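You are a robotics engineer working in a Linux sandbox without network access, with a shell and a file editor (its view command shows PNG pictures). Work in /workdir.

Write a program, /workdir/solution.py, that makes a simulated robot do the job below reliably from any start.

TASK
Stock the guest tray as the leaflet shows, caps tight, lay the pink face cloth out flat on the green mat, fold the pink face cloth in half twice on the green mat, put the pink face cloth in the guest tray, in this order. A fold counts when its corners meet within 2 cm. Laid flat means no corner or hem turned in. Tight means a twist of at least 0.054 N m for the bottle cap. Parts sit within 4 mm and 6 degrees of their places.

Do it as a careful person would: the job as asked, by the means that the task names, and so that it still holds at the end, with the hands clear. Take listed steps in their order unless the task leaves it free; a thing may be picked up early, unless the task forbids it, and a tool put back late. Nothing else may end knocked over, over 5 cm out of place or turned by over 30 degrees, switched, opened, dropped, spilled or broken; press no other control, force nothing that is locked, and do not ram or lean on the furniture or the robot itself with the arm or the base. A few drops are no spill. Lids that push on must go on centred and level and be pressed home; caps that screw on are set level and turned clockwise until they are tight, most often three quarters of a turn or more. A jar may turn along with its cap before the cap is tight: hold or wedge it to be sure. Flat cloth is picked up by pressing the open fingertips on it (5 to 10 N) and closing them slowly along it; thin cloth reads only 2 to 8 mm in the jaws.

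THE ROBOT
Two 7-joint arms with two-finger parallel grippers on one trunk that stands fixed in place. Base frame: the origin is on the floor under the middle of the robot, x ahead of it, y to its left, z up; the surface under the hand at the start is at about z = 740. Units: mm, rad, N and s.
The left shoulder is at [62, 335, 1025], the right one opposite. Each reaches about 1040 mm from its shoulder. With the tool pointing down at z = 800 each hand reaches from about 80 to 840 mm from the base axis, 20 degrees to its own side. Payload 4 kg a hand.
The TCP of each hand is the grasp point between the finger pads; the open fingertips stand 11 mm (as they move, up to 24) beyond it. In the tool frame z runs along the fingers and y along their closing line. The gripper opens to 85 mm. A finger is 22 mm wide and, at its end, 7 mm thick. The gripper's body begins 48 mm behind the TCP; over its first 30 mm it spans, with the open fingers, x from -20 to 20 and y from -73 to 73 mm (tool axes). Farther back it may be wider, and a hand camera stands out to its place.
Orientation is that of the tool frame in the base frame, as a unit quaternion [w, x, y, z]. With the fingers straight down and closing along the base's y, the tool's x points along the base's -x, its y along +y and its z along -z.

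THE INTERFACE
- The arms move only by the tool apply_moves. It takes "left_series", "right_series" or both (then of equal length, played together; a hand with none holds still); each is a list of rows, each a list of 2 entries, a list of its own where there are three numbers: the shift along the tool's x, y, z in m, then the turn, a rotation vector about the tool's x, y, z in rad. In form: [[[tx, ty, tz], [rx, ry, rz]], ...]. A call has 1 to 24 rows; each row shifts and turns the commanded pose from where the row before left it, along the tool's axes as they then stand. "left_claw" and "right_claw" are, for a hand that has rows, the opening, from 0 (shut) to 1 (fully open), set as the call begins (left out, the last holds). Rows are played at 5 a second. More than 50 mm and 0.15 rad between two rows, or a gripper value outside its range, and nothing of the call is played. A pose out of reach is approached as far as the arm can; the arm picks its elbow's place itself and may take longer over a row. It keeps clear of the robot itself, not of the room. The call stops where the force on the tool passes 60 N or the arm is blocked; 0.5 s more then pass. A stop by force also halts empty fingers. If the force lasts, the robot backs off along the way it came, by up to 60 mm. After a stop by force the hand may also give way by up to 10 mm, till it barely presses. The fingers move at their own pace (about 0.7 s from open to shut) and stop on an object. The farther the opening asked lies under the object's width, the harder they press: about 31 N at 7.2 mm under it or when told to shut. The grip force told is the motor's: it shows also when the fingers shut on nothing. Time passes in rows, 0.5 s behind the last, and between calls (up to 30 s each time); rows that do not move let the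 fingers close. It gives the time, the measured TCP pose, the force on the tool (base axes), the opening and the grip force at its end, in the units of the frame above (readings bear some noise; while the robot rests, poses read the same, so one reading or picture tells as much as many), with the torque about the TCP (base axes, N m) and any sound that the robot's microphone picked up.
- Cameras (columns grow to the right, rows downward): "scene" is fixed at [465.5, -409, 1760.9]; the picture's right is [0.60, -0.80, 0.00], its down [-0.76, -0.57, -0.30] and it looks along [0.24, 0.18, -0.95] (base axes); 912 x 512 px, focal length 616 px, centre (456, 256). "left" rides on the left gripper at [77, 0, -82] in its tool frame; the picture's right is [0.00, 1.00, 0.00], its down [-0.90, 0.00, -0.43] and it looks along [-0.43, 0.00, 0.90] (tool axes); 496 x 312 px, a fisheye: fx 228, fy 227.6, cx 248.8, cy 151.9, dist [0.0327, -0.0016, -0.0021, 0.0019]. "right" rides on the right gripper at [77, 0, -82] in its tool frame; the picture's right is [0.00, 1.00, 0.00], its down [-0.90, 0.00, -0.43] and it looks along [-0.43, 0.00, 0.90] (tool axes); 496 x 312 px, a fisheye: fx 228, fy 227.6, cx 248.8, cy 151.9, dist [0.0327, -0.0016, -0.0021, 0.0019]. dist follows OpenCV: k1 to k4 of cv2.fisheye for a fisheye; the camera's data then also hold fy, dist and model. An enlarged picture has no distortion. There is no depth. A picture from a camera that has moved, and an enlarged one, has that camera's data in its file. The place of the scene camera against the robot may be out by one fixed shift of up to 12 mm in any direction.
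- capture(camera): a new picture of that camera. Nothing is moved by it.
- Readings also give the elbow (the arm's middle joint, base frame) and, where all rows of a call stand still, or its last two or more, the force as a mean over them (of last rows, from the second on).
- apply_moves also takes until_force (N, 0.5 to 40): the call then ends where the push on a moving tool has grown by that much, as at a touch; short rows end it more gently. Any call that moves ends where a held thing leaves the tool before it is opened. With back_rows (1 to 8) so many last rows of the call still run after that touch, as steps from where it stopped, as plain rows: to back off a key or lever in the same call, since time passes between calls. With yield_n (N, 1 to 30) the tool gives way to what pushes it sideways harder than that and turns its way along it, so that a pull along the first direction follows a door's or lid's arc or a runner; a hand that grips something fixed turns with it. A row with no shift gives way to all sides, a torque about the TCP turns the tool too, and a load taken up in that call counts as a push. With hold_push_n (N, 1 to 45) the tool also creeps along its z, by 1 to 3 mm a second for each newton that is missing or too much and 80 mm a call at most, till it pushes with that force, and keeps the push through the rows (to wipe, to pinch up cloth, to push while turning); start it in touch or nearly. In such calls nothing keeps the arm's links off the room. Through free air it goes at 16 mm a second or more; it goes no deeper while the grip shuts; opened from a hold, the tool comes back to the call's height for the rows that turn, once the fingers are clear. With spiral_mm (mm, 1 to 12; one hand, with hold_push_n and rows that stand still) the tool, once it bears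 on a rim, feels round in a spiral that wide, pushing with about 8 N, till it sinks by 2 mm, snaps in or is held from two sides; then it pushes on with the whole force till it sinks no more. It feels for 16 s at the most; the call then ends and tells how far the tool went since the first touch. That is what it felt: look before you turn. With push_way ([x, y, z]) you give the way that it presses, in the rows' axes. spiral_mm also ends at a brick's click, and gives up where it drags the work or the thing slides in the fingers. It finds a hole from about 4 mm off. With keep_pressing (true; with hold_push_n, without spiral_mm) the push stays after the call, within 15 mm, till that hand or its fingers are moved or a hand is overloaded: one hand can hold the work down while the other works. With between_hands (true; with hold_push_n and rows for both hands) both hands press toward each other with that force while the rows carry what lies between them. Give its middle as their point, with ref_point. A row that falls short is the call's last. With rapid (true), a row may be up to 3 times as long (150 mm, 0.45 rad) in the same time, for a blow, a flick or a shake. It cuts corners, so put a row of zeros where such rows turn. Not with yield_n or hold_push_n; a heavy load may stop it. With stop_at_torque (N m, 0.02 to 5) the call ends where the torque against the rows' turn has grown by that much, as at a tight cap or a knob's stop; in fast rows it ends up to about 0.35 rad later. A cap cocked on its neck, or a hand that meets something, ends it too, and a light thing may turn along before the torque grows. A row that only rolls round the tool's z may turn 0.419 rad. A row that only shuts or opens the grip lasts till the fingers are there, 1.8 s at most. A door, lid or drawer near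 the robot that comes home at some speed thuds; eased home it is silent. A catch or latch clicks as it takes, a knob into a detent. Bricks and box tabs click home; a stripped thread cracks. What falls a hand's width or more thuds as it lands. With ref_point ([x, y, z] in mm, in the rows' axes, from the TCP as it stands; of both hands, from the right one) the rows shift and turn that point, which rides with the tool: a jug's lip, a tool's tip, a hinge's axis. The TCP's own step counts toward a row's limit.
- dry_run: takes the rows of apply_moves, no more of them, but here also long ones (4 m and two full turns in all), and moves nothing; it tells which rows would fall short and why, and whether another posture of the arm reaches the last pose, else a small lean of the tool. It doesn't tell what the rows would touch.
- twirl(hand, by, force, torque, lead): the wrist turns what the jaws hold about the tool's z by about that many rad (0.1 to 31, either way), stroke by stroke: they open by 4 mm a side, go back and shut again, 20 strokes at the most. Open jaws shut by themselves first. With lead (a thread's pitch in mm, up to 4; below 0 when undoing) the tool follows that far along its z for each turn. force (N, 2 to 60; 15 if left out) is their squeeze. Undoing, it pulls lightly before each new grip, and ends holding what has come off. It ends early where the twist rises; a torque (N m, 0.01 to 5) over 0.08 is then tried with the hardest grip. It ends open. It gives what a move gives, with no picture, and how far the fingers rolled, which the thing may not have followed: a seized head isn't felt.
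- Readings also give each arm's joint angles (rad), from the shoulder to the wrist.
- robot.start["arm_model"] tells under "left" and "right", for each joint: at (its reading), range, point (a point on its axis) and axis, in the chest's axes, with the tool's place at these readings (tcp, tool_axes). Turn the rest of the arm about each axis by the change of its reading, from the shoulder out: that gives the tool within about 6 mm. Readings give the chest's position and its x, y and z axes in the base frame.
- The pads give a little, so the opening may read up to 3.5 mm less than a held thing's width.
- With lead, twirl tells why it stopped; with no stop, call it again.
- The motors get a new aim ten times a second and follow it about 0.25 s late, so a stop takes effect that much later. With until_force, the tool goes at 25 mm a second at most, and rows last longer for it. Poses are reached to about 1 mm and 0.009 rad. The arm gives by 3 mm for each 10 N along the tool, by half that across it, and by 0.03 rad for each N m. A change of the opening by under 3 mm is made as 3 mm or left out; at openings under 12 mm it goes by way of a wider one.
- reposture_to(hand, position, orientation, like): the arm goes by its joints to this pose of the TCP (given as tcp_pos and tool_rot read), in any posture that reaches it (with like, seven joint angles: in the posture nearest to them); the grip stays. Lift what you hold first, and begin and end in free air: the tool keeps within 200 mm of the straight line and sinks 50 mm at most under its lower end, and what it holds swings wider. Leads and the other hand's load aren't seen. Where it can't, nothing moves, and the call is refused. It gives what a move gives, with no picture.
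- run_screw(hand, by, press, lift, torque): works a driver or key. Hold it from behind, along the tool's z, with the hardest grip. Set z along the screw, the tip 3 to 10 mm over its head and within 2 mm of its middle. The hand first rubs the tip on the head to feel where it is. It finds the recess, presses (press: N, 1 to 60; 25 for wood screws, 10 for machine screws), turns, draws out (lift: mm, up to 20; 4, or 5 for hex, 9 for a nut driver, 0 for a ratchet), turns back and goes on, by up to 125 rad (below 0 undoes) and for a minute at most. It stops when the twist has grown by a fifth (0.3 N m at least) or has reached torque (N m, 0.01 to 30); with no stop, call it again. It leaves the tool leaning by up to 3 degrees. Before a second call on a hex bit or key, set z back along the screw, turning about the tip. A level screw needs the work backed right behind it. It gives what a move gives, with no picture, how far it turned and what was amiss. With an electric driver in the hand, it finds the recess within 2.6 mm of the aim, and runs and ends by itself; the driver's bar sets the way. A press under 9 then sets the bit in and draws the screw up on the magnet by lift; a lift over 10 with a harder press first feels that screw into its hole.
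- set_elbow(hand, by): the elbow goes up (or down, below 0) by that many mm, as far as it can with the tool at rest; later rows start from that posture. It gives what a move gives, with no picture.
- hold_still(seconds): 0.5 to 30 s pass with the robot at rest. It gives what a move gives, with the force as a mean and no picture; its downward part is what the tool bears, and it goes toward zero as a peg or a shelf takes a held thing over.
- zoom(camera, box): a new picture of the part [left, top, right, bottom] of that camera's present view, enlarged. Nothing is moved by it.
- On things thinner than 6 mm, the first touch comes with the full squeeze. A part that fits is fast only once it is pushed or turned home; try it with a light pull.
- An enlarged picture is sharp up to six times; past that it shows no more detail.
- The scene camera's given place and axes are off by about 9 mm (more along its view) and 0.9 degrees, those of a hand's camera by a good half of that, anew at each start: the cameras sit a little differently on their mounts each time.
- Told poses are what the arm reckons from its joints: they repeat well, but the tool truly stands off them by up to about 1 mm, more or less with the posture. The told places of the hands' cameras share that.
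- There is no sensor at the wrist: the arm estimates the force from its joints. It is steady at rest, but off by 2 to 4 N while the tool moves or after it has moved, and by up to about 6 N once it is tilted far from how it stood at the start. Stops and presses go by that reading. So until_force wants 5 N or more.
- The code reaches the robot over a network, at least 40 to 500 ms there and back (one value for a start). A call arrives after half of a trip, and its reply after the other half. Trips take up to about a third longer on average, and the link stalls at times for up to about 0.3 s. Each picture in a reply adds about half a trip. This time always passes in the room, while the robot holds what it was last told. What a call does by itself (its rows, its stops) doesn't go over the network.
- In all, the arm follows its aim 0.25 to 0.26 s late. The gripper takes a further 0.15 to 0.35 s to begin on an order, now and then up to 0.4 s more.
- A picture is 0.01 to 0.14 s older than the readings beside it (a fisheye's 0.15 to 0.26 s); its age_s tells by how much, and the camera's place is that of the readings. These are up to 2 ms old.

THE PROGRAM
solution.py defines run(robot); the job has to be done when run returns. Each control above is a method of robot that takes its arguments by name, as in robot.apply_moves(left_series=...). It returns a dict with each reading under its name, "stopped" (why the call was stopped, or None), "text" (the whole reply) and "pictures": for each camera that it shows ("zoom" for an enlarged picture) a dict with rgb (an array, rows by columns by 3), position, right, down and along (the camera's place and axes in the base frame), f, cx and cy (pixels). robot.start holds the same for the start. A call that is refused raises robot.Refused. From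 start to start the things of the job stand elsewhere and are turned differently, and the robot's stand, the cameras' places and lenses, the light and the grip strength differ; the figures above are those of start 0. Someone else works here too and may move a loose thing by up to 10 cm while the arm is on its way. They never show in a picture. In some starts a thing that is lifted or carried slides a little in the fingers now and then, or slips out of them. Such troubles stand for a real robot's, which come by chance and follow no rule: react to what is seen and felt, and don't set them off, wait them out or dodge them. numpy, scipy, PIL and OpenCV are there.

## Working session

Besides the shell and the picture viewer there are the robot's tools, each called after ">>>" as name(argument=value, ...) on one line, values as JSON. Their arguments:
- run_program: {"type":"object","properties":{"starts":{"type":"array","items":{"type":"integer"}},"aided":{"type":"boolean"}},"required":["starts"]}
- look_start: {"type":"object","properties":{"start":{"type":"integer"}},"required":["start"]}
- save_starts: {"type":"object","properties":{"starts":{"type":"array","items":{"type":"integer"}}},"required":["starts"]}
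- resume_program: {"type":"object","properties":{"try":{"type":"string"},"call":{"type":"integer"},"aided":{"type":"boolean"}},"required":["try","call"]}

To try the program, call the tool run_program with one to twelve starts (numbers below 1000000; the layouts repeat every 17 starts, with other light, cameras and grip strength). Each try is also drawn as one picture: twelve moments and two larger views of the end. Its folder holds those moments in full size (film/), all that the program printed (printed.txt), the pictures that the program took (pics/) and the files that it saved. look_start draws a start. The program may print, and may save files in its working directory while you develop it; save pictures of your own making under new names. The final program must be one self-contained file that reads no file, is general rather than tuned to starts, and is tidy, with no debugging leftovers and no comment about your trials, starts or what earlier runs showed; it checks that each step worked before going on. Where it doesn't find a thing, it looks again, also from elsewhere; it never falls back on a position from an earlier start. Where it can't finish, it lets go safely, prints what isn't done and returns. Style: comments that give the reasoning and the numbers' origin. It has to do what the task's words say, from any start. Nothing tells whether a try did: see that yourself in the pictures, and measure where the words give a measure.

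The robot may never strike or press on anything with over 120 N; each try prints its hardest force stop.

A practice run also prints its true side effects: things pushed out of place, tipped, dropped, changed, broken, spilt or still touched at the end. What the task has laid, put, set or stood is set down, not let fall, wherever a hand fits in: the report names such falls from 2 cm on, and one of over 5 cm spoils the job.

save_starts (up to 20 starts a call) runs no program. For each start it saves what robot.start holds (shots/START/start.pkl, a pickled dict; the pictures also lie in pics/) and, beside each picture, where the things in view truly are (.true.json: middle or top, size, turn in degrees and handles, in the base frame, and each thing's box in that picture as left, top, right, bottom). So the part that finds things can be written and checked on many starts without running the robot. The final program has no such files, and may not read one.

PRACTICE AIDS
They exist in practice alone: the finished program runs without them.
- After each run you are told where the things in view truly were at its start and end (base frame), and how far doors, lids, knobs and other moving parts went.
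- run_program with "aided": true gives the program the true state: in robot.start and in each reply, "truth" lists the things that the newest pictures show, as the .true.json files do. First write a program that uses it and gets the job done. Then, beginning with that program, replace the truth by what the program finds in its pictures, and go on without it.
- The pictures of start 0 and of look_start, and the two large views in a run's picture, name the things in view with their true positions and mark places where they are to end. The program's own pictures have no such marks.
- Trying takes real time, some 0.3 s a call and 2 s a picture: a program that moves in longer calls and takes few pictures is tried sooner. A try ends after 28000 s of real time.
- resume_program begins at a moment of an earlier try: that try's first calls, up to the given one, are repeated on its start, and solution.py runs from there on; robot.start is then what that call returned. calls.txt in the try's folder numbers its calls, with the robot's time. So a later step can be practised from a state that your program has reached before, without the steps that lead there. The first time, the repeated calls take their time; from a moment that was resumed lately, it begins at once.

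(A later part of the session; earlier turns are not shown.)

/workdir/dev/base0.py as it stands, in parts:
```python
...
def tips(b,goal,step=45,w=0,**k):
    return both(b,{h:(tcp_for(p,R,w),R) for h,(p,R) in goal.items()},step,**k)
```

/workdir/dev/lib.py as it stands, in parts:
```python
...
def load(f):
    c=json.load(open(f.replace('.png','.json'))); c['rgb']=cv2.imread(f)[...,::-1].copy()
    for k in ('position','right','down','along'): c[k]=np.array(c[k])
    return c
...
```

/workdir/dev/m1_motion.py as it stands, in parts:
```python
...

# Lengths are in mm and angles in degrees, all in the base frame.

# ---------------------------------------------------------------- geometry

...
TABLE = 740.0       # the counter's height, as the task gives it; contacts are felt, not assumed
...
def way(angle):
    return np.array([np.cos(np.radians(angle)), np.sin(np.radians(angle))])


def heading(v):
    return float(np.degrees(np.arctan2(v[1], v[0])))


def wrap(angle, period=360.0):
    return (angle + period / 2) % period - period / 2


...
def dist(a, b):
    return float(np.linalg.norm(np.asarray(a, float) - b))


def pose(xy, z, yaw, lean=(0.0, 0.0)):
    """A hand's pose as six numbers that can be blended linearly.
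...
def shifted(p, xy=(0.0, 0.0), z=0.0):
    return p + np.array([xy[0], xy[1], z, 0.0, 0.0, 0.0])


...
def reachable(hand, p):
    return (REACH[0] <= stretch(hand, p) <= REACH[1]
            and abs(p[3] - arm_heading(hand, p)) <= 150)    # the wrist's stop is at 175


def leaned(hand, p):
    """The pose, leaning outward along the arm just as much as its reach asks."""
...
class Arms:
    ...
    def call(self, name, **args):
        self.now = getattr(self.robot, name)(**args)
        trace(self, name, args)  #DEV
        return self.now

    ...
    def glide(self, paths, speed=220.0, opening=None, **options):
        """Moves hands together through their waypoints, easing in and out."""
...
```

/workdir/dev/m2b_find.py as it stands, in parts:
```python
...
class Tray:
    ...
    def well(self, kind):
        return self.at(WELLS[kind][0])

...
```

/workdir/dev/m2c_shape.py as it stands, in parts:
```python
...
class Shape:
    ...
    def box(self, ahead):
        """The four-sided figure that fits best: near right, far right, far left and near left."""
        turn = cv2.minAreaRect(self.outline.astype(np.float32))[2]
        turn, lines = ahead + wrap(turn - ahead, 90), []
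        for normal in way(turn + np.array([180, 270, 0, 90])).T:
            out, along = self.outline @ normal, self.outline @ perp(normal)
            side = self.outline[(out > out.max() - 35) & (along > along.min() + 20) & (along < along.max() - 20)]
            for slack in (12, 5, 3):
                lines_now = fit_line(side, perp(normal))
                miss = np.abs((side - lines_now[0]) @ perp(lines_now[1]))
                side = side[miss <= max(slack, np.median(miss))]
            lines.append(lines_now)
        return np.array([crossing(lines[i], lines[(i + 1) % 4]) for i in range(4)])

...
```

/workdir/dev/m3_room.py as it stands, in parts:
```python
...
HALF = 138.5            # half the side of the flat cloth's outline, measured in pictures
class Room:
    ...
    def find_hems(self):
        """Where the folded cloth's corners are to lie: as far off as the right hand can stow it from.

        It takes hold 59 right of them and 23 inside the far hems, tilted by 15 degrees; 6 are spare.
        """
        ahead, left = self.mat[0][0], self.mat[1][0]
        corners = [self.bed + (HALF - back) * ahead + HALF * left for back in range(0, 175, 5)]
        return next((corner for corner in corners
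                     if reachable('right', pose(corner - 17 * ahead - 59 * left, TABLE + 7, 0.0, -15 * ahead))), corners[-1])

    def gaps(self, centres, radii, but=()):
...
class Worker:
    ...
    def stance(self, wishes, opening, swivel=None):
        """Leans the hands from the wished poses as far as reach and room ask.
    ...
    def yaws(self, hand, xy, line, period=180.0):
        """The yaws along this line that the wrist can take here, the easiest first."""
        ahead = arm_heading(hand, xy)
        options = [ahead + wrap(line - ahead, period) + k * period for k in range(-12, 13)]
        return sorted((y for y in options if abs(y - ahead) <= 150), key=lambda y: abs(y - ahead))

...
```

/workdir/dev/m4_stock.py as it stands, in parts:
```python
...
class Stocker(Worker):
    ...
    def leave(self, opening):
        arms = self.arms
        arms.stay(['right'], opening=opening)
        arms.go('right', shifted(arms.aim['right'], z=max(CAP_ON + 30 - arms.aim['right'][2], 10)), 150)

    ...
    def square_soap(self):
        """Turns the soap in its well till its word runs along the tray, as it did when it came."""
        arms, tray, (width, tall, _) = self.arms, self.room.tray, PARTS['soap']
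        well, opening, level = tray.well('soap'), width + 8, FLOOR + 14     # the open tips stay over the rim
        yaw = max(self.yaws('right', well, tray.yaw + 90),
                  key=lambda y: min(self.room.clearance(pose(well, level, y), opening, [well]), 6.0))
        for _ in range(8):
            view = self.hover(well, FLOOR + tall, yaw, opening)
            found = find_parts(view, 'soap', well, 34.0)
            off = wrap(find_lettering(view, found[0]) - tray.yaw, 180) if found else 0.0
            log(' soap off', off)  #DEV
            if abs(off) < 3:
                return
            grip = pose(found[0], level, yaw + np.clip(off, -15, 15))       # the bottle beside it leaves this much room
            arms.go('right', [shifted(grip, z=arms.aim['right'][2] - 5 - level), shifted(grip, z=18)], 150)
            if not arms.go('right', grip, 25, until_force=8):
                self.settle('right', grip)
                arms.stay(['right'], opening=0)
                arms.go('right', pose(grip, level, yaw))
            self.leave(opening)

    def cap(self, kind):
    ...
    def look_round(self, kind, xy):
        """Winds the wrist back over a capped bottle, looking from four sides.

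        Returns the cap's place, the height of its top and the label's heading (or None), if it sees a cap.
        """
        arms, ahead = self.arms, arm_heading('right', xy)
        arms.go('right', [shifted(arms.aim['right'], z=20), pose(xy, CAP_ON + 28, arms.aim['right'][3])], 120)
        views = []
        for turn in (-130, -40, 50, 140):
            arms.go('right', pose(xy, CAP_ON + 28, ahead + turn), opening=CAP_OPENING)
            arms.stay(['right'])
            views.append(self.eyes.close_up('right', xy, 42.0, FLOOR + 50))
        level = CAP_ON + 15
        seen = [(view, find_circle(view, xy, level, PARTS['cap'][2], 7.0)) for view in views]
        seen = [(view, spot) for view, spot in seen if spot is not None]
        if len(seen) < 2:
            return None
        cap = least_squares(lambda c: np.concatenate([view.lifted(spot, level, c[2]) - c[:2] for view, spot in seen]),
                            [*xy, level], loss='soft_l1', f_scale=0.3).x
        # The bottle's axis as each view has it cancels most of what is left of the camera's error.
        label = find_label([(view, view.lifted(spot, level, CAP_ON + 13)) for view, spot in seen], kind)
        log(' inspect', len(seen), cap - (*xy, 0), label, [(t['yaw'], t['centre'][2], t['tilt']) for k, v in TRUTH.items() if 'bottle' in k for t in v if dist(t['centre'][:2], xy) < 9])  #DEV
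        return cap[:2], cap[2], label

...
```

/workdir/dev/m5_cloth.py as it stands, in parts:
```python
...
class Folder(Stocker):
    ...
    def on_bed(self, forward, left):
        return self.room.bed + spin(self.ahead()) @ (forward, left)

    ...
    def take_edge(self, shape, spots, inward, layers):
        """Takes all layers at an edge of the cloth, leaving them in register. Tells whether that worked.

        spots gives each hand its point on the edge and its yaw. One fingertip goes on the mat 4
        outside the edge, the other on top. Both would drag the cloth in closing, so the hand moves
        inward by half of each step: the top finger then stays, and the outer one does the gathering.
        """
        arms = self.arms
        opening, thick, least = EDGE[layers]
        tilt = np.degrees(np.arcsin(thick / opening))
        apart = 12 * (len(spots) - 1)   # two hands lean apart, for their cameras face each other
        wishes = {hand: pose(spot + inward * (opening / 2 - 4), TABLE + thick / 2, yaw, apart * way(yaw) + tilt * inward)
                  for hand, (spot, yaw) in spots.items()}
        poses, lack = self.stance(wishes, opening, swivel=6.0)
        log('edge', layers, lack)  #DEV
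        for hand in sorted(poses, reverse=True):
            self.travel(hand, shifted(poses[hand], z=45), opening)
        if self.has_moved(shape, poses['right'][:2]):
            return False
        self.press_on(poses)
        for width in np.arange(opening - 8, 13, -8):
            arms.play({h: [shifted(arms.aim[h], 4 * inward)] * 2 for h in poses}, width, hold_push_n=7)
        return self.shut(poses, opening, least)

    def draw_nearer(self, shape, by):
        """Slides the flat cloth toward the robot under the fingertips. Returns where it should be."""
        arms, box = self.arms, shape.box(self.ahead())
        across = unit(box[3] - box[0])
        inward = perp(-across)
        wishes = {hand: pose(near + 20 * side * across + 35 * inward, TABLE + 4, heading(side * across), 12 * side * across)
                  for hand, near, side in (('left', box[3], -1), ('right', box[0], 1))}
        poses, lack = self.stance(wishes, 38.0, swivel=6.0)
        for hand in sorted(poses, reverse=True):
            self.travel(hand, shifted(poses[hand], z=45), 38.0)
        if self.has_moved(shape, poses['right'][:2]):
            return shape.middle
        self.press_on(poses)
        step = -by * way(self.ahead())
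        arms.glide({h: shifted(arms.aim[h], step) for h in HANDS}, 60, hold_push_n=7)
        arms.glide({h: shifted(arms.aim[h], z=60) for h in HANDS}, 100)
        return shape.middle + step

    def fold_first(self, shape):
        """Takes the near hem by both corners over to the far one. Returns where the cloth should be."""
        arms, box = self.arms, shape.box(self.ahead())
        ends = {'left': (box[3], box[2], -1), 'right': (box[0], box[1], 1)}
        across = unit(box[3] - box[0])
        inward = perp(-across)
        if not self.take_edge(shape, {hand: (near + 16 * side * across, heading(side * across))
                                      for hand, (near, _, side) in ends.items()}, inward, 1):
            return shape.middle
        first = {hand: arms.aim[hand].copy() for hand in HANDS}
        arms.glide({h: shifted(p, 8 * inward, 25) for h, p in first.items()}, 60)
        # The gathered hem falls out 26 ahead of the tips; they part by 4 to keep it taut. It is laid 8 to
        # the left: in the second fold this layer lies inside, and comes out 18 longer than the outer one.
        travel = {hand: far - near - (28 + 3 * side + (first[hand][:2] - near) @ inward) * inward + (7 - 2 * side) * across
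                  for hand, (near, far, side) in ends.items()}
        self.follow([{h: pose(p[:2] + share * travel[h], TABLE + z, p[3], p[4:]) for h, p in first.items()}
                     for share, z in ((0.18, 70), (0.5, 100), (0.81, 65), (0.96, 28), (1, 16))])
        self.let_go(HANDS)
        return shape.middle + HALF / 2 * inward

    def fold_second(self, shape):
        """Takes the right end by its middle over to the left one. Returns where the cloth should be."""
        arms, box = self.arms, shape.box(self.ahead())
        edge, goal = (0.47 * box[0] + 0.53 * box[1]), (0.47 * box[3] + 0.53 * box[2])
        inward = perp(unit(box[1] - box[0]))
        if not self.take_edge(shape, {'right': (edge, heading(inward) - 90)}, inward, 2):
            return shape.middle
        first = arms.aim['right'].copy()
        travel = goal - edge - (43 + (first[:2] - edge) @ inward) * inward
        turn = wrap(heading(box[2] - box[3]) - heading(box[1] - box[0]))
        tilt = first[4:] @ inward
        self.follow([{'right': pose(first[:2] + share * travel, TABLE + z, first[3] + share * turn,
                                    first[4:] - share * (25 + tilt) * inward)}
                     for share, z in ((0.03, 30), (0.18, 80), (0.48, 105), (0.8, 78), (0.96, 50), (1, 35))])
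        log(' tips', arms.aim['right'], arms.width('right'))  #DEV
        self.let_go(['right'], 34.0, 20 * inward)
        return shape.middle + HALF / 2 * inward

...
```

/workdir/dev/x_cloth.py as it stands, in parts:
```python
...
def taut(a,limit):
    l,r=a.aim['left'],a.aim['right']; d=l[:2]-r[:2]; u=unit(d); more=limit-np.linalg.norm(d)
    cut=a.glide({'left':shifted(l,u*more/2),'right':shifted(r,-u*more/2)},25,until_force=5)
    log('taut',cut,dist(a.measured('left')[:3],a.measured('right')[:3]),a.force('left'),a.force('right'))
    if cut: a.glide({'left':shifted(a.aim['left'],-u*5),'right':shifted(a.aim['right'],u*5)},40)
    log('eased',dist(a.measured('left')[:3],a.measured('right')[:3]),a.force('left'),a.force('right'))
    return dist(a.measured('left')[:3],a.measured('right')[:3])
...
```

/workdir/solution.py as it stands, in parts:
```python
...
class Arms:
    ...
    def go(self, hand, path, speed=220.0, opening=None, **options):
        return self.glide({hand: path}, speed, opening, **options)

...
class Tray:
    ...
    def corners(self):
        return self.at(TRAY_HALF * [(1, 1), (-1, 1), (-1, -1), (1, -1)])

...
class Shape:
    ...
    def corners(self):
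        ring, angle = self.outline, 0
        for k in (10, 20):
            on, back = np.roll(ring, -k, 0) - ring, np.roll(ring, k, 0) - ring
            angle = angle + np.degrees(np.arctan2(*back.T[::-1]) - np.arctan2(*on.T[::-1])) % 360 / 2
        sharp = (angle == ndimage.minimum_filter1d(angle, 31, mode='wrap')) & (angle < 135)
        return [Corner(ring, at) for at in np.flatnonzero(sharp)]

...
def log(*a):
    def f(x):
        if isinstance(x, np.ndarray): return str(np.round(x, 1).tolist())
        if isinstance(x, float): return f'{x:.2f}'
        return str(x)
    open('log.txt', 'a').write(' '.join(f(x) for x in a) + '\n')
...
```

>>> resume_program(try="057_start305", call=475, aided=true)

```text
start 305: the program ran to its end; ended at 923 s after 118 calls; force stops 0; side effects: none; picture: runs/060_start305/film.png
truly, at the start (base frame, mm): guest tray middle [482.0, -415.0, 750.0], turned -126.0 degrees; little shampoo bottle middle [470.0, -509.0, 780.0], turned -126.0 degrees; little lotion bottle middle [529.0, -429.0, 780.0], turned -126.0 degrees; round soap middle [403.0, -453.0, 757.0], turned -126.0 degrees; bottle cap middle [465.0, -438.0, 753.0], turned -126.0 degrees; bottle cap middle [454.0, -369.0, 753.0], turned -126.0 degrees; pink face cloth middle [749.0, -421.0, 762.0], its own corners [[758.0, -341.0, 744.0], [696.0, -420.0, 743.0], [755.0, -561.0, 743.0], [831.0, -351.0, 744.0]], 33% lying open; green mat top [640.0, -115.0, 740.0], turned -90.0 degrees; guest tray inside top [462.0, -442.0, 745.0], turned -126.0 degrees; yellow t-shirt middle [624.0, 155.0, 763.0], its own corners (two of the hem, then the upper outer ends) [[535.0, 135.0, 742.0], [605.0, 76.0, 755.0], [679.0, 67.0, 751.0], [589.0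, 256.0, 741.0]], the middle of its top edge [731.0, 122.0, 754.0], 24% lying open
truly, at the end (base frame, mm): guest tray middle [486.0, -413.0, 750.0], turned -127.0 degrees; little shampoo bottle middle [590.0, -375.0, 780.0], turned -129.0 degrees; little lotion bottle middle [549.0, -344.0, 780.0], turned -125.0 degrees; round soap middle [500.0, -308.0, 757.0], turned -134.0 degrees; bottle cap middle [590.0, -375.0, 814.0], turned 51.0 degrees; bottle cap middle [549.0, -344.0, 814.0], turned 55.0 degrees; pink face cloth middle [464.0, -431.0, 759.0], its own corners [[556.0, -420.0, 751.0], [556.0, -423.0, 758.0], [550.0, -429.0, 780.0], [548.0, -427.0, 748.0]], 26% lying open; green mat top [640.0, -115.0, 740.0], turned -90.0 degrees; guest tray inside top [466.0, -439.0, 745.0], turned -127.0 degrees; folded blue t-shirt middle [611.0, 394.0, 770.0], turned -89.0 degrees; folded blue t-shirt middle [607.0, 387.0, 750.0], turned -91.0 degrees; yellow t-shirt middle [624.0, 155.0, 763.0], its own corners (two of the hem, then the upper outer ends) [[535.0, 135.0, 742.0], [605.0, 76.0, 755.0], [679.0, 67.0, 751.0], [589.0, 256.0, 741.0]], the middle of its top edge [731.0, 122.0, 754.0], 24% lying open; guest tray leaflet middle [965.0, -123.0, 873.0], turned -91.0 degrees
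```

```bash
cd /workdir; cut -c1-260 runs/060_start305/log.txt; cat runs/060_start305/printed.txt
```

```text
revived 699.60 745.80
tray [487.1, -413.3] 233.08 1.00 [([486.0, -413.0, 750.0], -127.0)]
{}
 inspect 2 [-3.7, 4.2, 829.8] 39.43 []
 wring None [0.0, 0.0, -13.0, 0.0, 0.0, 0.0]
X False
 inspect 2 [-1.8, 1.6, 830.9] 221.40 []
 wring None [0.0, 0.0, -13.0, 0.0, 0.0, 0.0]
X False
 inspect 2 [-0.3, 0.5, 830.6] None []
 inspect 4 [0.5, -0.5, 820.6] 144.61 [(-125.0, 780.0, 0), (55.0, 814.0, 0)]
  ! 864.80 ["stopped in row 6 (right hand): the force on the tool changed by as much as was asked; the commanded pose now lies on the row's line, as far along as the tool got"]
  ! 867.50 ['stopped in row 3 (right hand): the torque grew by the amount asked; the commanded pose is now the measured one']
 wring stopped in row 3 (right hand): the torque grew by the amount asked; the commanded pose is now the measured one [2.2, -1.1, -6.0, -3.0, 0.2, 0.1]
X True
 inspect 4 [0.4, 0.4, 820.8] 142.21 [(-127.0, 780.0, 0), (53.0, 814.0, 0)]
  ! 897.60 ["stopped in row 6 (right hand): the force on the tool changed by as much as was asked; the commanded pose now lies on the row's line, as far along as the tool got"]
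  ! 900.30 ['stopped in row 3 (right hand): the torque grew by the amount asked; the commanded pose is now the measured one']
 wring stopped in row 3 (right hand): the torque grew by the amount asked; the commanded pose is now the measured one [1.6, 1.1, -6.7, -1.8, 0.0, 0.1]
X True
 inspect 4 [0.1, -0.5, 820.4] 140.96 [(-129.0, 780.0, 0), (51.0, 814.0, 0)]
```

```bash
cd /workdir; cat runs/05[0-7]_*/log.txt runs/04*/log.txt 2>/dev/null | grep " inspect" | awk '{print $2}' | sort | uniq -c; cat runs/05[0-7]_*/log.txt runs/04*/log.txt 2>/dev/null | grep " inspect" | python3 -c "
import sys,re,numpy as np
a=np.array([[int(l.split()[1])]+eval(re.search(r'\[.*?\]',l).group(0)) for l in sys.stdin])
print(len(a), a[:,3].min(), a[:,3].max(), np.abs(a[:,1:3]).max(), np.histogram(a[:,3],bins=np.arange(816,832,1)))
print(a[a[:,0]<4])
"
```

```text
    160 4
160 818.8 826.7 2.1 (array([ 0,  0,  3, 21, 26, 46, 14, 21,  7, 17,  5,  0,  0,  0,  0]), array([816, 817, 818, 819, 820, 821, 822, 823, 824, 825, 826, 827, 828,
       829, 830, 831]))
[]
```

```bash
cd /workdir; python3 - <<'EOF'
p='dev/m4_stock.py'; s=open(p).read()
s=s.replace("""        if len(seen) < 2:
            return None
        cap = least""","""        if len(seen) < 3:       # from two sides, a bottle's shoulder may pass for a cap
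            return None
        cap = least""")
open(p,'w').write(s)
EOF
ls shots | tr '\n' ' '; ls shots/0 shots/0/pics; python3 -c "
import json;d=json.load(open('shots/0/pics/000_scene.true.json'));print(json.dumps(d)[:2500])"
```

```text
0 1 10 11 12 13 14 15 16 2 3 4 5 6 7 8 9 shots/0:
pics
start.pkl

shots/0/pics:
000_left.json
000_left.png
000_left.true.json
000_right.json
000_right.png
000_right.true.json
000_scene.json
000_scene.png
000_scene.true.json
{"time_s": 0.0, "things": [{"name": "guest tray", "centre": [530.0, -300.0, 750.0], "size": [260.0, 186.0, 20.0], "yaw": 70.0, "tilt": 0, "foot_top_z": [740.0, 760.0], "box": [326, 270, 508, 454]}, {"name": "little shampoo bottle", "centre": [514.0, -206.0, 780.0], "size": [30.0, 30.0, 70.0], "yaw": 70.0, "tilt": 0, "foot_top_z": [745.0, 815.0], "box": [351, 324, 375, 348]}, {"name": "little lotion bottle", "centre": [481.0, -299.0, 780.0], "size": [30.0, 30.0, 70.0], "yaw": 70.0, "tilt": 0, "foot_top_z": [745.0, 815.0], "box": [384, 377, 406, 400]}, {"name": "round soap", "centre": [595.0, -240.0, 757.0], "size": [44.0, 44.0, 24.0], "yaw": 70.0, "tilt": 0, "foot_top_z": [745.0, 769.0], "box": [398, 297, 425, 326]}, {"name": "bottle cap", "centre": [539.0, -273.0, 753.0], "size": [23.0, 23.0, 17.0], "yaw": 70.0, "tilt": 0, "foot_top_z": [745.0, 762.0], "box": [399, 343, 414, 359]}, {"name": "bottle cap", "centre": [570.0, -335.0, 753.0], "size": [23.0, 23.0, 17.0], "yaw": 70.0, "tilt": 0, "foot_top_z": [745.0, 762.0], "box": [441, 351, 456, 367]}, {"name": "pink face cloth", "centre": [792.0, -425.0, 761.0], "corners": [[892.0, -370.0, 744.0], [751.0, -328.0, 766.0], [773.0, -565.0, 743.0], [825.0, -546.0, 745.0]], "top_z": 798.0, "own_corners": [[814.0, -353.0, 744.0], [739.0, -418.0, 743.0], [773.0, -565.0, 743.0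], [892.0, -370.0, 744.0]], "lies_open": 0.33, "box": [510, 224, 647, 347]}, {"name": "green mat", "top": [640.0, -115.0, 740.0], "size": [330.0, 360.0], "yaw": -90.0}, {"name": "guest tray inside", "top": [541.0, -268.0, 745.0], "size": [178.0, 172.0], "yaw": 70.0}, {"name": "yellow t-shirt", "centre": [624.0, 154.0, 763.0], "corners": [[729.0, 148.0, 742.0], [583.0, 268.0, 745.0], [526.0, 78.0, 754.0], [680.0, 55.0, 763.0]], "top_z": 800.0, "own_corners": [[535.0, 135.0, 742.0], [605.0, 76.0, 755.0], [679.0, 67.0, 751.0], [589.0, 256.0, 741.0]], "lies_open": 0.24, "neck": [731.0, 122.0, 754.0], "box": [187, 122, 310, 233]}]}
```

```bash
cd /workdir; python3 - <<'EOF'
import glob,json,cv2,numpy as np,os,pickle
# the best view of the leaflet for each layout, from the wide hand pictures of earlier runs
best={}
for d in sorted(glob.glob('runs/*_start*')):
    st=int(d.split('start')[1]); L=st%17
    for j in glob.glob(d+'/pics/*right.json'):
        try: c=json.load(open(j))
        except Exception: continue
        pos=np.array(c['position']); al=np.array(c['along']); t=np.array([950,-120,870.])-pos
        ang=np.degrees(np.arccos(t@al/np.linalg.norm(t)))
        sc=-ang-np.linalg.norm(t)/20
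        if pos[2]>1000 and (L not in best or sc>best[L][0]): best[L]=(sc,j)
print(sorted(best)); 
ims=[]
for L in sorted(best):
    im=cv2.imread(best[L][1][:-5]+'.png'); im=cv2.resize(im,(496,312)); cv2.putText(im,str(L),(5,300),0,.8,(0,0,255),2); ims.append(im)
while len(ims)%4: ims.append(np.zeros_like(ims[0]))
cv2.imwrite('/tmp/a.png',np.vstack([np.hstack(ims[i:i+4]) for i in range(0,len(ims),4)]))
EOF
```

```text
[0, 1, 2, 3, 4, 5, 6, 7, 8, 9, 10, 11, 12, 13, 14, 15, 16]
```

View /tmp/a.png

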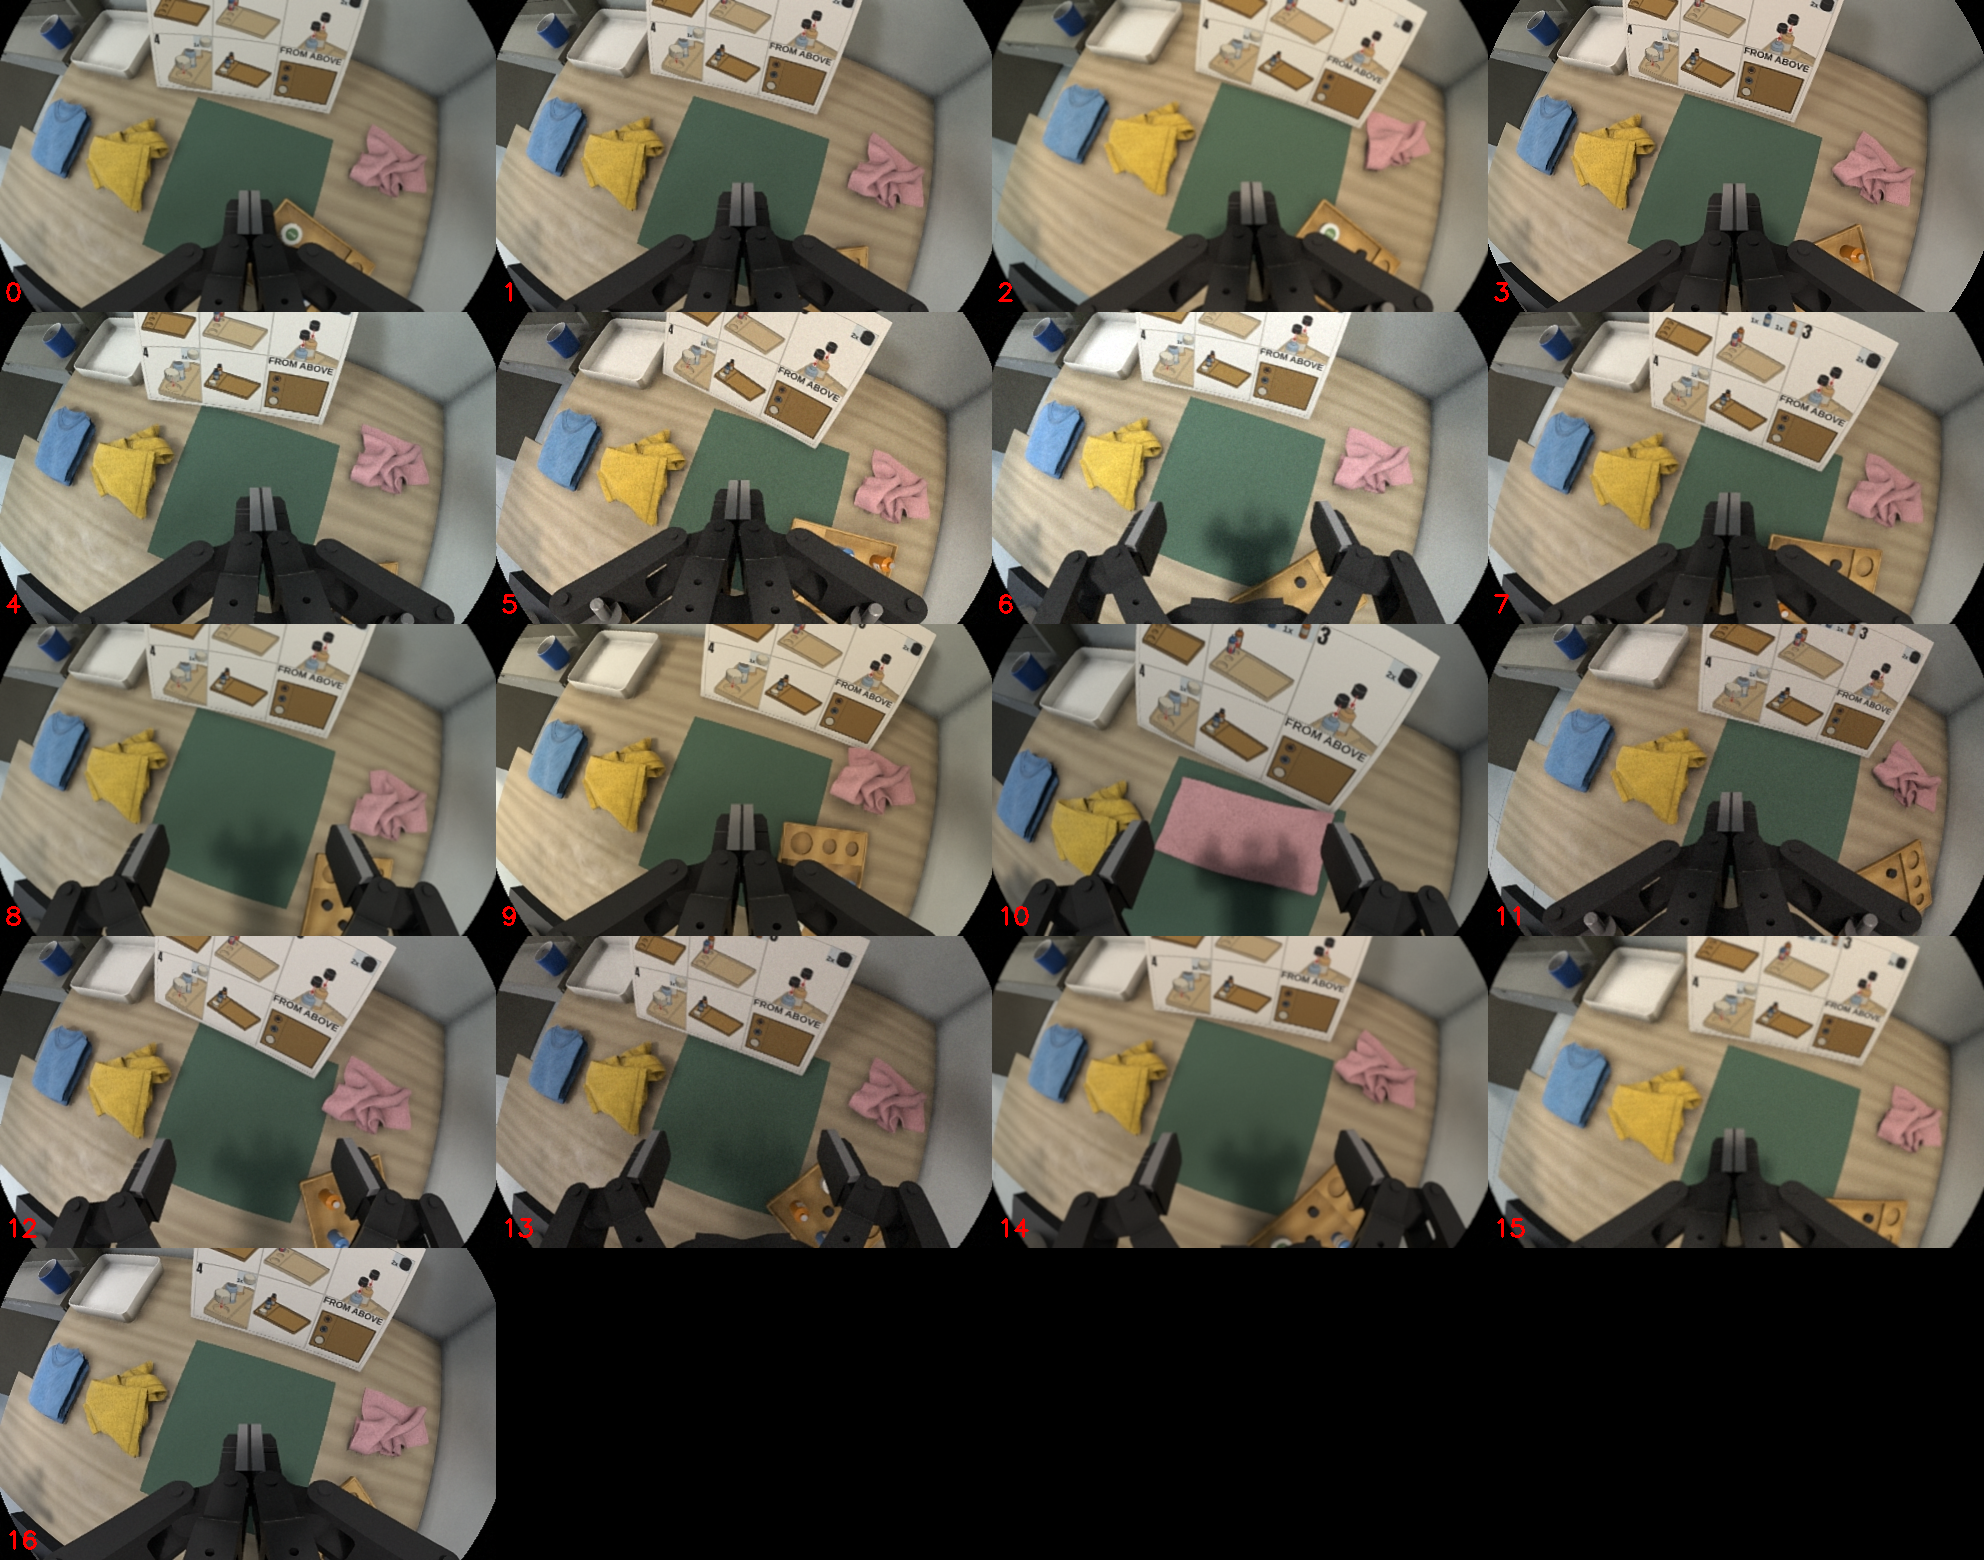

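```bash
cd /workdir; python3 - <<'EOF'
def sub(p, a, b, n=1):
    s=open(p).read(); assert a in s, (p,a); open(p,'w').write(s.replace(a,b))
p='dev/m1_motion.py'
s=open(p).read()
head='''"""Stocks the guest tray, then lays the pink face cloth flat, folds it twice and puts it in the tray.

The right hand's camera finds everything. It is calibrated on the spot, because a bottle has less
than a millimetre of play in its well. Each step ends with a look, which decides whether to go on
or to do it again.

Lengths are in mm and angles in degrees, all in the base frame.
"""
'''
s=s.replace("\n# Lengths are in mm and angles in degrees, all in the base frame.\n","")
open(p,'w').write(head+s)
p='dev/m5_cloth.py'
sub(p,"""        poses, lack = self.stance(wishes, opening, swivel=6.0)
        log('edge', layers, lack)  #DEV
""","""        poses = self.stance(wishes, opening, swivel=6.0)[0]
""")
sub(p,"        poses, lack = self.stance(wishes, 38.0, swivel=6.0)\n","        poses = self.stance(wishes, 38.0, swivel=6.0)[0]\n")
sub(p,"""        # The gathered hem falls out 26 ahead of the tips; they part by 4 to keep it taut. It is laid 8 to
        # the left: in the second fold this layer lies inside, and comes out 18 longer than the outer one.
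        travel = {hand: far - near - (28 + 3 * side + (first[hand][:2] - near) @ inward) * inward + (7 - 2 * side) * across
""","""        # The gathered hem falls out 28 ahead of the tips; they part by 4 to keep it taut. In the second
        # fold this layer lies inside, where its right end comes out longer than the outer one's and
        # fans forward. So it is laid 7 to the left, and its right end 6 shorter than its left.
        travel = {hand: far - near - (28 + 3 * side + (first[hand][:2] - near) @ inward) * inward
                  + (7 - 2 * side) * across
""")
sub(p,"""        first = arms.aim['right'].copy()
        travel = goal - edge - (43""","""        first = arms.aim['right'].copy()
        # The hand ends with its fingers trailing by 25 degrees, and the gathered hems then fall out 43 ahead of the tips.
        travel = goal - edge - (43""")
p='dev/m2c_shape.py'
sub(p,"lines_now","line")
EOF
cat > dev/final.sh <<'EOF'
#!/bin/bash
cd /workdir/dev; cat m1_motion.py m2_vision.py m2b_find.py m2c_shape.py m3_room.py m4_stock.py m5_cloth.py m6_run.py | grep -v '#DEV' > ../solution.py
python3 -c "exec(open('../solution.py').read())" && echo built; python3 -m pyflakes ../solution.py 2>/dev/null; wc ../solution.py
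EOF
bash dev/final.sh; awk 'length>120 {print FILENAME": "FNR": "length": "$0}' solution.py; python3 - <<'EOF'
import ast,builtins,re
src=open('/workdir/solution.py').read(); t=ast.parse(src)
defined=set(dir(builtins))
for n in ast.walk(t):
    if isinstance(n,(ast.FunctionDef,ast.ClassDef)): defined.add(n.name)
    elif isinstance(n,ast.Name) and isinstance(n.ctx,ast.Store): defined.add(n.id)
    elif isinstance(n,ast.arg): defined.add(n.arg)
    elif isinstance(n,ast.alias): defined.add((n.asname or n.name))
    elif isinstance(n,ast.ExceptHandler) and n.name: defined.add(n.name)
print('undefined',{n.id for n in ast.walk(t) if isinstance(n,ast.Name) and n.id not in defined})
for n in ast.walk(t):
    if isinstance(n,(ast.FunctionDef,ast.ClassDef)) and len(re.findall(r'\b'+n.name+r'\b',src))<2: print('unused def',n.name)
    if isinstance(n,ast.FunctionDef):
        st={x.id for x in ast.walk(n) if isinstance(x,ast.Name) and isinstance(x.ctx,ast.Store)}|{a.arg for a in n.args.args}
        ld={x.id for x in ast.walk(n) if isinstance(x,ast.Name) and isinstance(x.ctx,ast.Load)}
        if st-ld-{'_','self'}: print(n.name,'unused',st-ld-{'_','self'})
for n in t.body:
    if isinstance(n,ast.Assign):
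        for x in ast.walk(n.targets[0]):
            if isinstance(x,ast.Name) and len(re.findall(r'\b'+x.id+r'\b',src))<2: print('unused const',x.id)
EOF
```

```text
built
  2038  13001 104032 ../solution.py
solution.py: 204: 125:         drift = 0.9 * max(step[3], 0) + 0.6 * max(normal @ step[:2], 0) + 0.15 * np.linalg.norm(step[:3]) + dist(step[4:], 0)
solution.py: 287: 122:             reply = self.call('apply_moves', **{hand + '_series': rows}, hold_push_n=press, keep_pressing=True, **options)
solution.py: 890: 125:                      if reachable('right', pose(corner - 17 * ahead - 59 * left, TABLE + 7, 0.0, -15 * ahead))), corners[-1])
solution.py: 1223: 133:         away = np.linalg.norm(now.middle + moves[:, :2] - home.middle, axis=1) + 1.5 * np.abs(wrap(now.yaw + moves[:, 2] - home.yaw))
solution.py: 1589: 124:         for yaw in sorted(self.yaws('right', tray.middle, tray.yaw, 45.0), key=lambda y: abs(wrap(y - tray.yaw - 180)))[:4]:
solution.py: 1697: 124:             arms.glide({h: pose(arms.aim[h], TABLE + 30, arms.aim[h][3], arms.aim[h][4:]) for h in high}, 25, until_force=8)
solution.py: 1701: 123:             arms.glide({h: leaned(h, shifted(arms.aim[h], share * np.array(away), share * 60)) for h in hands}, 100, width)
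solution.py: 1777: 127:                      for share, z, turned in ((0.1, 100, 0), (0.4, 220, 0.15), (0.7, 300, 0.4), (0.9, 310, 0.7), (1, 310, 1))])
solution.py: 1780: 122:         arms.glide({'left': shifted(arms.aim['left'], out), 'right': shifted(arms.aim['right'], -out)}, 25, until_force=5)
solution.py: 1803: 129:             path += [(self.on_bed(forward, left * side), z) for forward, left, z in ((40, 0, 60), (-50, 85, 40), (-70, 100, 15))]
solution.py: 1859: 121:         wishes = {hand: pose(spot + inward * (opening / 2 - 4), TABLE + thick / 2, yaw, apart * way(yaw) + tilt * inward)
solution.py: 1876: 124:         wishes = {hand: pose(near + 20 * side * across + 35 * inward, TABLE + 4, heading(side * across), 12 * side * across)
solution.py: 1919: 122:         # The hand ends with its fingers trailing by 25 degrees, and the gathered hems then fall out 43 ahead of the tips.
undefined set()
unused def run
```

```bash
cd /workdir; python3 - <<'EOF'
def sub(p, a, b):
    s=open(p).read(); assert s.count(a)==1, (p,a,s.count(a)); open(p,'w').write(s.replace(a,b))
p='dev/m1_motion.py'
sub(p,"        drift = 0.9 * max(step[3], 0) + 0.6 * max(normal @ step[:2], 0) + 0.15 * np.linalg.norm(step[:3]) + dist(step[4:], 0)\n",
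"        drift = (0.9 * max(step[3], 0) + 0.6 * max(normal @ step[:2], 0)\n                 + 0.15 * np.linalg.norm(step[:3]) + dist(step[4:], 0))\n")
sub(p,"""            reply = self.call('apply_moves', **{hand + '_series': rows}, hold_push_n=press, keep_pressing=True, **options)
""","""            reply = self.call('apply_moves', **{hand + '_series': rows}, **options,
                              hold_push_n=press, keep_pressing=True)
""")
p='dev/m3_room.py'
sub(p,"""        corners = [self.bed + (HALF - back) * ahead + HALF * left for back in range(0, 175, 5)]
        return next((corner for corner in corners
                     if reachable('right', pose(corner - 17 * ahead - 59 * left, TABLE + 7, 0.0, -15 * ahead))), corners[-1])
""","""        for back in range(0, 175, 5):
            corner = self.bed + (HALF - back) * ahead + HALF * left
            if reachable('right', pose(corner - 17 * ahead - 59 * left, TABLE + 7, 0.0, -15 * ahead)):
                break
        return corner
""")
p='dev/m4_stock.py'
sub(p,"""        away = np.linalg.norm(now.middle + moves[:, :2] - home.middle, axis=1) + 1.5 * np.abs(wrap(now.yaw + moves[:, 2] - home.yaw))
""","""        away = (np.linalg.norm(now.middle + moves[:, :2] - home.middle, axis=1)
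                + 1.5 * np.abs(wrap(now.yaw + moves[:, 2] - home.yaw)))
""")
sub(p,"""        for yaw in sorted(self.yaws('right', tray.middle, tray.yaw, 45.0), key=lambda y: abs(wrap(y - tray.yaw - 180)))[:4]:
""","""        yaws = sorted(self.yaws('right', tray.middle, tray.yaw, 45.0), key=lambda y: abs(wrap(y - tray.yaw - 180)))
        for yaw in yaws[:4]:
""")
p='dev/m5_cloth.py'
sub(p,"""            arms.glide({h: pose(arms.aim[h], TABLE + 30, arms.aim[h][3], arms.aim[h][4:]) for h in high}, 25, until_force=8)
""","""            arms.glide({h: shifted(arms.aim[h], z=TABLE + 30 - arms.aim[h][2]) for h in high}, 25, until_force=8)
""")
sub(p,"""            arms.glide({h: leaned(h, shifted(arms.aim[h], share * np.array(away), share * 60)) for h in hands}, 100, width)
""","""            goals = {h: leaned(h, shifted(arms.aim[h], share * np.array(away), share * 60)) for h in hands}
            arms.glide(goals, 100, width)
""")
sub(p,"""                     for share, z, turned in ((0.1, 100, 0), (0.4, 220, 0.15), (0.7, 300, 0.4), (0.9, 310, 0.7), (1, 310, 1))])
""","""                     for share, z, turned in
                     ((0.1, 100, 0), (0.4, 220, 0.15), (0.7, 300, 0.4), (0.9, 310, 0.7), (1, 310, 1))])
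""")
sub(p,"""        arms.glide({'left': shifted(arms.aim['left'], out), 'right': shifted(arms.aim['right'], -out)}, 25, until_force=5)
""","""        goals = {'left': shifted(arms.aim['left'], out), 'right': shifted(arms.aim['right'], -out)}
        arms.glide(goals, 25, until_force=5)
""")
sub(p,"""            path += [(self.on_bed(forward, left * side), z) for forward, left, z in ((40, 0, 60), (-50, 85, 40), (-70, 100, 15))]
""","""            path += [(self.on_bed(forward, left * side), z)
                     for forward, left, z in ((40, 0, 60), (-50, 85, 40), (-70, 100, 15))]
""")
sub(p,"""        wishes = {hand: pose(spot + inward * (opening / 2 - 4), TABLE + thick / 2, yaw, apart * way(yaw) + tilt * inward)
""","""        wishes = {hand: pose(spot + inward * (opening / 2 - 4), TABLE + thick / 2, yaw,
                             apart * way(yaw) + tilt * inward)
""")
sub(p,"""        wishes = {hand: pose(near + 20 * side * across + 35 * inward, TABLE + 4, heading(side * across), 12 * side * across)
""","""        wishes = {hand: pose(near + 20 * side * across + 35 * inward, TABLE + 4,
                             heading(side * across), 12 * side * across)
""")
sub(p,"        # The hand ends with its fingers trailing by 25 degrees, and the gathered hems then fall out 43 ahead of the tips.\n",
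"        # The fingers end trailing by 25 degrees; the gathered hems then fall out 43 ahead of their tips.\n")
EOF
bash dev/final.sh; awk 'length>120' solution.py; grep -n -i -E "trial|earlier run|start [0-9]|debug|log\(|TODO|truth" solution.py; grep -n "#" solution.py | sed -n 1,200p | cut -c1-170
```

```text
built
  2050  13002 104220 ../solution.py
361:    """log(red / green) and log(blue / green): these change little with light and shade."""
362:    logs = np.log(rgb.astype(np.float32) + 4)
481:    return np.dstack([0.5 * np.log(smooth.mean(2) + 4), 1.5 * red, blue])
623:    slope = np.linalg.norm(np.gradient(np.log(plan.grey + 4), plan.step), axis=0)
624:    edge = np.log(ndimage.gaussian_filter(slope, 0.7) + 0.03)
677:        white = np.log(np.percentile(view.sample(wall)[..., 0 if kind == 'lotion' else 2], 75, axis=0) + 4)
15:# ---------------------------------------------------------------- geometry
18:TABLE = 740.0       # the counter's height, as the task gives it; contacts are felt, not assumed
20:TIP = 24.0          # the shut fingertips stand this far beyond the TCP
21:WRIST = 309.5       # wrist centre behind the TCP, from arm_model
22:REACH = (290.0, 718.0)  # shoulder to wrist; the links allow 244 to 735, the ends are kept spare
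100:    balls = [(0, 0, -75, 30), (84, 0, -98, 22), (55, 0, -115, 15),      # palm, camera, its stalk
101:             (-40, 0, -92, 22), (-40, 0, -118, 22), (0, 0, -310, 55)]   # box on the back, wrist
107:                  (57, side * 24, -152, 28)]                            # sensor head
140:            and abs(p[3] - arm_heading(hand, p)) <= 150)    # the wrist's stop is at 175
153:# ---------------------------------------------------------------- moving
162:    ROW_TIME, ROW_SHIFT, ROW_TURN, ROWS = 0.2, 48.0, 0.145, 24   # just inside the limits
169:        self.adrift = set()     # hands whose commanded pose is only roughly known after a contact
170:        self.wall = (way(-90), 590.0)   # normal and offset; taken to be close until it is seen
171:        self.topped = None      # where the right elbow was when it was last raised
247:        legs = np.full(len(next(iter(knots.values()))) - 1, 1e-6)       # rows for each leg
297:# ---------------------------------------------------------------- pictures
299:CAMERA_AT = np.array([77.0, 0.0, -82.0])    # a hand's camera in the tool frame
312:        self.centre = np.array([picture['cx'], picture['cy']]) - 0.5    # pixel 0 spans 0 to 1
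380:        # Wood, tray, orange and greys all lie on one line in chroma; across it the pink cloth
381:        # reads about +0.32 and the green mat about -0.35.
383:        self.warm = self.red - self.blue    # along that line: greys 0, wood 0.3, the tray 0.75
410:        # The white balance follows what fills the picture, so the cut follows the cloth's own hue.
413:        bright = self.grey > 0.3 * np.percentile(self.grey[sure], 75)      # the black fingers may be tinged too
475:# ---------------------------------------------------------------- round things
518:# ---------------------------------------------------------------- the tray and its parts
520:# The tray as measured in pictures of it; its x points away from the end with the wells.
522:RIM, BLOCK, FLOOR = TABLE + 20, TABLE + 15, TABLE + 5   # rim's top, wells' top, every bottom
523:INSIDE, INSIDE_HALF = np.array([34.0, 0.0]), np.array([89.0, 86.0])     # the open part
524:# The leaflet's plan: orange shampoo in the small end well, blue lotion next, soap in the big one.
525:# The radii are those halfway down the wells' 1 mm chamfers.
527:# Each part: its diameter and height, and the radius of the disc on its top by which it is found
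528:# (a bottle's white seal, the soap's green label).
561:    # The tray is about 0.4 warmer than the counter, which fills most of any wide picture; the
562:    # yellow shirt is warmer still. What is hidden counts neither way.
589:        # A side that faces the camera ends at its foot, any other at its top.
595:        # The rim is 0.25 or more warmer than what lies beyond it; steps further in must not count.
625:    edge -= ndimage.gaussian_filter(edge, 0.5 / plan.step)      # thin lines count, shadows do not
629:    for r in radius + np.arange(-0.45, 1.0, 0.15):      # wells differ in their play
676:        # White stands out in the colour that the bottle lacks; the upper quartile skips the print.
685:    # Each edge is placed by itself; their mean is free of any error in the label's width.
697:    return heading(fit_line(plan.grid[ink], way(0))[1]) - 1.6     # the letters' ink slants by this much
711:# ---------------------------------------------------------------- the cloth in pictures
737:        # An own corner is square and sharp, between straight hems; where folds meet it is round.
775:                    # A hem that waves up and down looks short; one that is hidden in part, long.
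808:# ---------------------------------------------------------------- the room
810:MAT = (360.0, 330.0)    # its depth and width, measured in pictures
811:HALF = 138.5            # half the side of the flat cloth's outline, measured in pictures
818:        self.wall = None        # (normal into the side wall, offset)
819:        self.brink = None       # the same for the counter's near edge
820:        self.leaflet = None     # (normal into it, offset, how far its foot reaches to the right)
821:        self.mat = None         # four (normal, offset): far, left, near and right side
822:        self.bed = None         # where the flat cloth's middle is to lie
823:        self.hems = None        # where the folded cloth's corners are to lie
825:        self.heap = None        # the cloth's outline
826:        self.standing = []      # (xy, radius, top) of the tray's parts
834:        # Walls and floor are some 0.3 less warm than the wood.
847:        # The leaflet may cover the far side and the tray the right one, so the size gives those.
857:        # Paper is 0.3 less warm than wood and 0.1 warmer than the mat, without its green.
903:            # A panel 300 long that leans back by 28 degrees; 24 is on the safe side.
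920:        # The fingers may go down to the counter; the rest of the hand stays over the tray's rim.
937:    OVER = TABLE + 125      # fingertips travel above the capped bottles, which end near 83
992:            try:    # the angles are those of the usual posture at this pose
1050:        self.arms.stay(['right'])       # pictures are a quarter second older than the readings
1064:        work = np.array([520.0, -300.0])    # the middle of what the right hand reaches
1103:        sightings, marks = [], []       # (view, mark, pixel) and each mark's (x, y, level)
1117:            # The mount is within about 6 mm and half a degree; sightings are good to 0.25 mm.
1140:            # The wells tell which end is which.
1151:# ---------------------------------------------------------------- stocking the tray
1153:BOTTLES = ('lotion', 'shampoo')     # the lotion stands in the shampoo's way to its well
1154:# How far above a part's foot the shut fingertips go: clear of the tray's rim at the wells,
1155:# and on a cap clear of the bottle's shoulder.
1157:CAP_ON = FLOOR + 64.5               # the foot of a cap that rests on its neck, as felt
1158:CAP_OPENING = 34.0                  # frees a cap, and lets the fingers turn beside the other bottle
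1166:        self.done = set()       # the task's steps that are behind us
1168:        self.loose = {}         # kind: [(xy, level of its foot)]
1169:        self.tray_home = None   # where the tray stood before it was first moved
1208:    # ---- moving the tray
1285:                    # Drawn along a line through its middle, the tray twists least in the fingers.
1295:            if 2 < arms.width('right') < 10:        # the rim is 5 thick
1314:    # ---- the parts
1348:            across = abs(wrap(yaw - room.tray.yaw - 90, 180))   # across the row of wells is best
1448:        well, opening, level = tray.well('soap'), width + 8, FLOOR + 14     # the open tips stay over the rim
1457:            grip = pose(found[0], level, yaw + np.clip(off, -15, 15))       # the bottle beside it leaves this much room
1487:            # A cap that did not go down has not caught the thread: it comes off for a new try.
1509:        if len(seen) < 3:       # from two sides, a bottle's shoulder may pass for a cap
1513:        # The bottle's axis as each view has it cancels most of what is left of the camera's error.
1550:        arms, stroke = self.arms, 275.0     # what the wrist can turn in one go
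1564:            # The cap slides through the fingers at about 0.7 times the grip force.
1571:            # While the thread runs, a stroke takes the cap down by 2.3.
1593:        # The caps' tops are clearest with the camera over the wells' end.
1613:# ---------------------------------------------------------------- the cloth
1616:# Flat, folded once and folded twice: depth and width, by how much a side may be longer, and how
1617:# far the outline may stray from four straight sides. A layer that is off by the 20 allowed makes
1618:# a side 10 to 20 longer or notches a corner by 10; a corner that is turned in dents it by as much.
1620:# For taking an edge of so many layers: the opening, their thickness under a fingertip, and the
1621:# least that the jaws read when they hold them all.
1663:        if stage == 0 and 'flat' in self.done:      # drawn nearer, the half that is to be lifted may overhang
1673:        # A band of 14 round the outline is left out: the cloth's sides show in this slanted view.
1705:        # A fold may spring open and stay wedged in the jaws, so they open wide once they are off the cloth.
1728:    # ---- laying it out
1738:            return None     # other laundry lies left of the mat and would be caught too
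1746:            for flips in ((0, 0), (0, 1), (1, 0), (1, 1)):      # cameras inward or outward
1775:        def along(forward):     # a lay toward the robot starts short of the leaflet
1782:        # The cloth hangs 250 below the tips, and has to turn clear of the counter.
1786:        # A hem comes taut at about 250; what gives further is a diagonal, too wide for the mat.
1793:        # The lower hem meets the mat at a shallow slope, so that it trails and is not tucked under.
1794:        # It is then dragged out, and the tips end 23 short of the hem that they hold.
1808:            # Hung by one point, the cloth is up to 390 long; it is then free of the tray and falls open.
1840:            # A pinch over the edge takes every layer; with both fingertips on the cloth, only the top one.
1842:            # A heap beside the mat is first towed onto it, which also frees its hems.
1847:            # Doubtful hems may lead round in a circle, so every fifth round breaks it with a tow.
1856:    # ---- folding
1868:        apart = 12 * (len(spots) - 1)   # two hands lean apart, for their cameras face each other
1912:        # The gathered hem falls out 28 ahead of the tips; they part by 4 to keep it taut. In the second
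1913:        # fold this layer lies inside, where its right end comes out longer than the outer one's and
1914:        # fans forward. So it is laid 7 to the left, and its right end 6 shorter than its left.
1931:        # The fingers end trailing by 25 degrees; the gathered hems then fall out 43 ahead of their tips.
1955:            # The cloth hangs 120 below the tips. Laid down, its middle is 29 behind them; it is put 6
1956:            # short of the tray's, as the outer finger needs room. The hand ends leaning as it took hold.
1964:            # Led away from the wells, the cloth would hang close to the bottles.
1971:            # The grip is undone as it was made: the top finger pins the layers while the hems unroll.
2015:# ---------------------------------------------------------------- the job
2040:            # The work on the cloth can begin anew from however it lies.
```

```bash
cd /workdir; python3 - <<'EOF'
p='dev/m4_stock.py'; s=open(p).read()
a="""                arms.go('right', pose(grip, level, yaw))
            self.leave(opening)
"""
assert s.count(a)==1
s=s.replace(a,a+"        print('The soap is in its well, but its word may lie askew.')\n")
open(p,'w').write(s)
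EOF
bash dev/final.sh; cp solution.py dev_bak5/solution_final1.py
```

```text
built
  2051  13014 104290 ../solution.py
```

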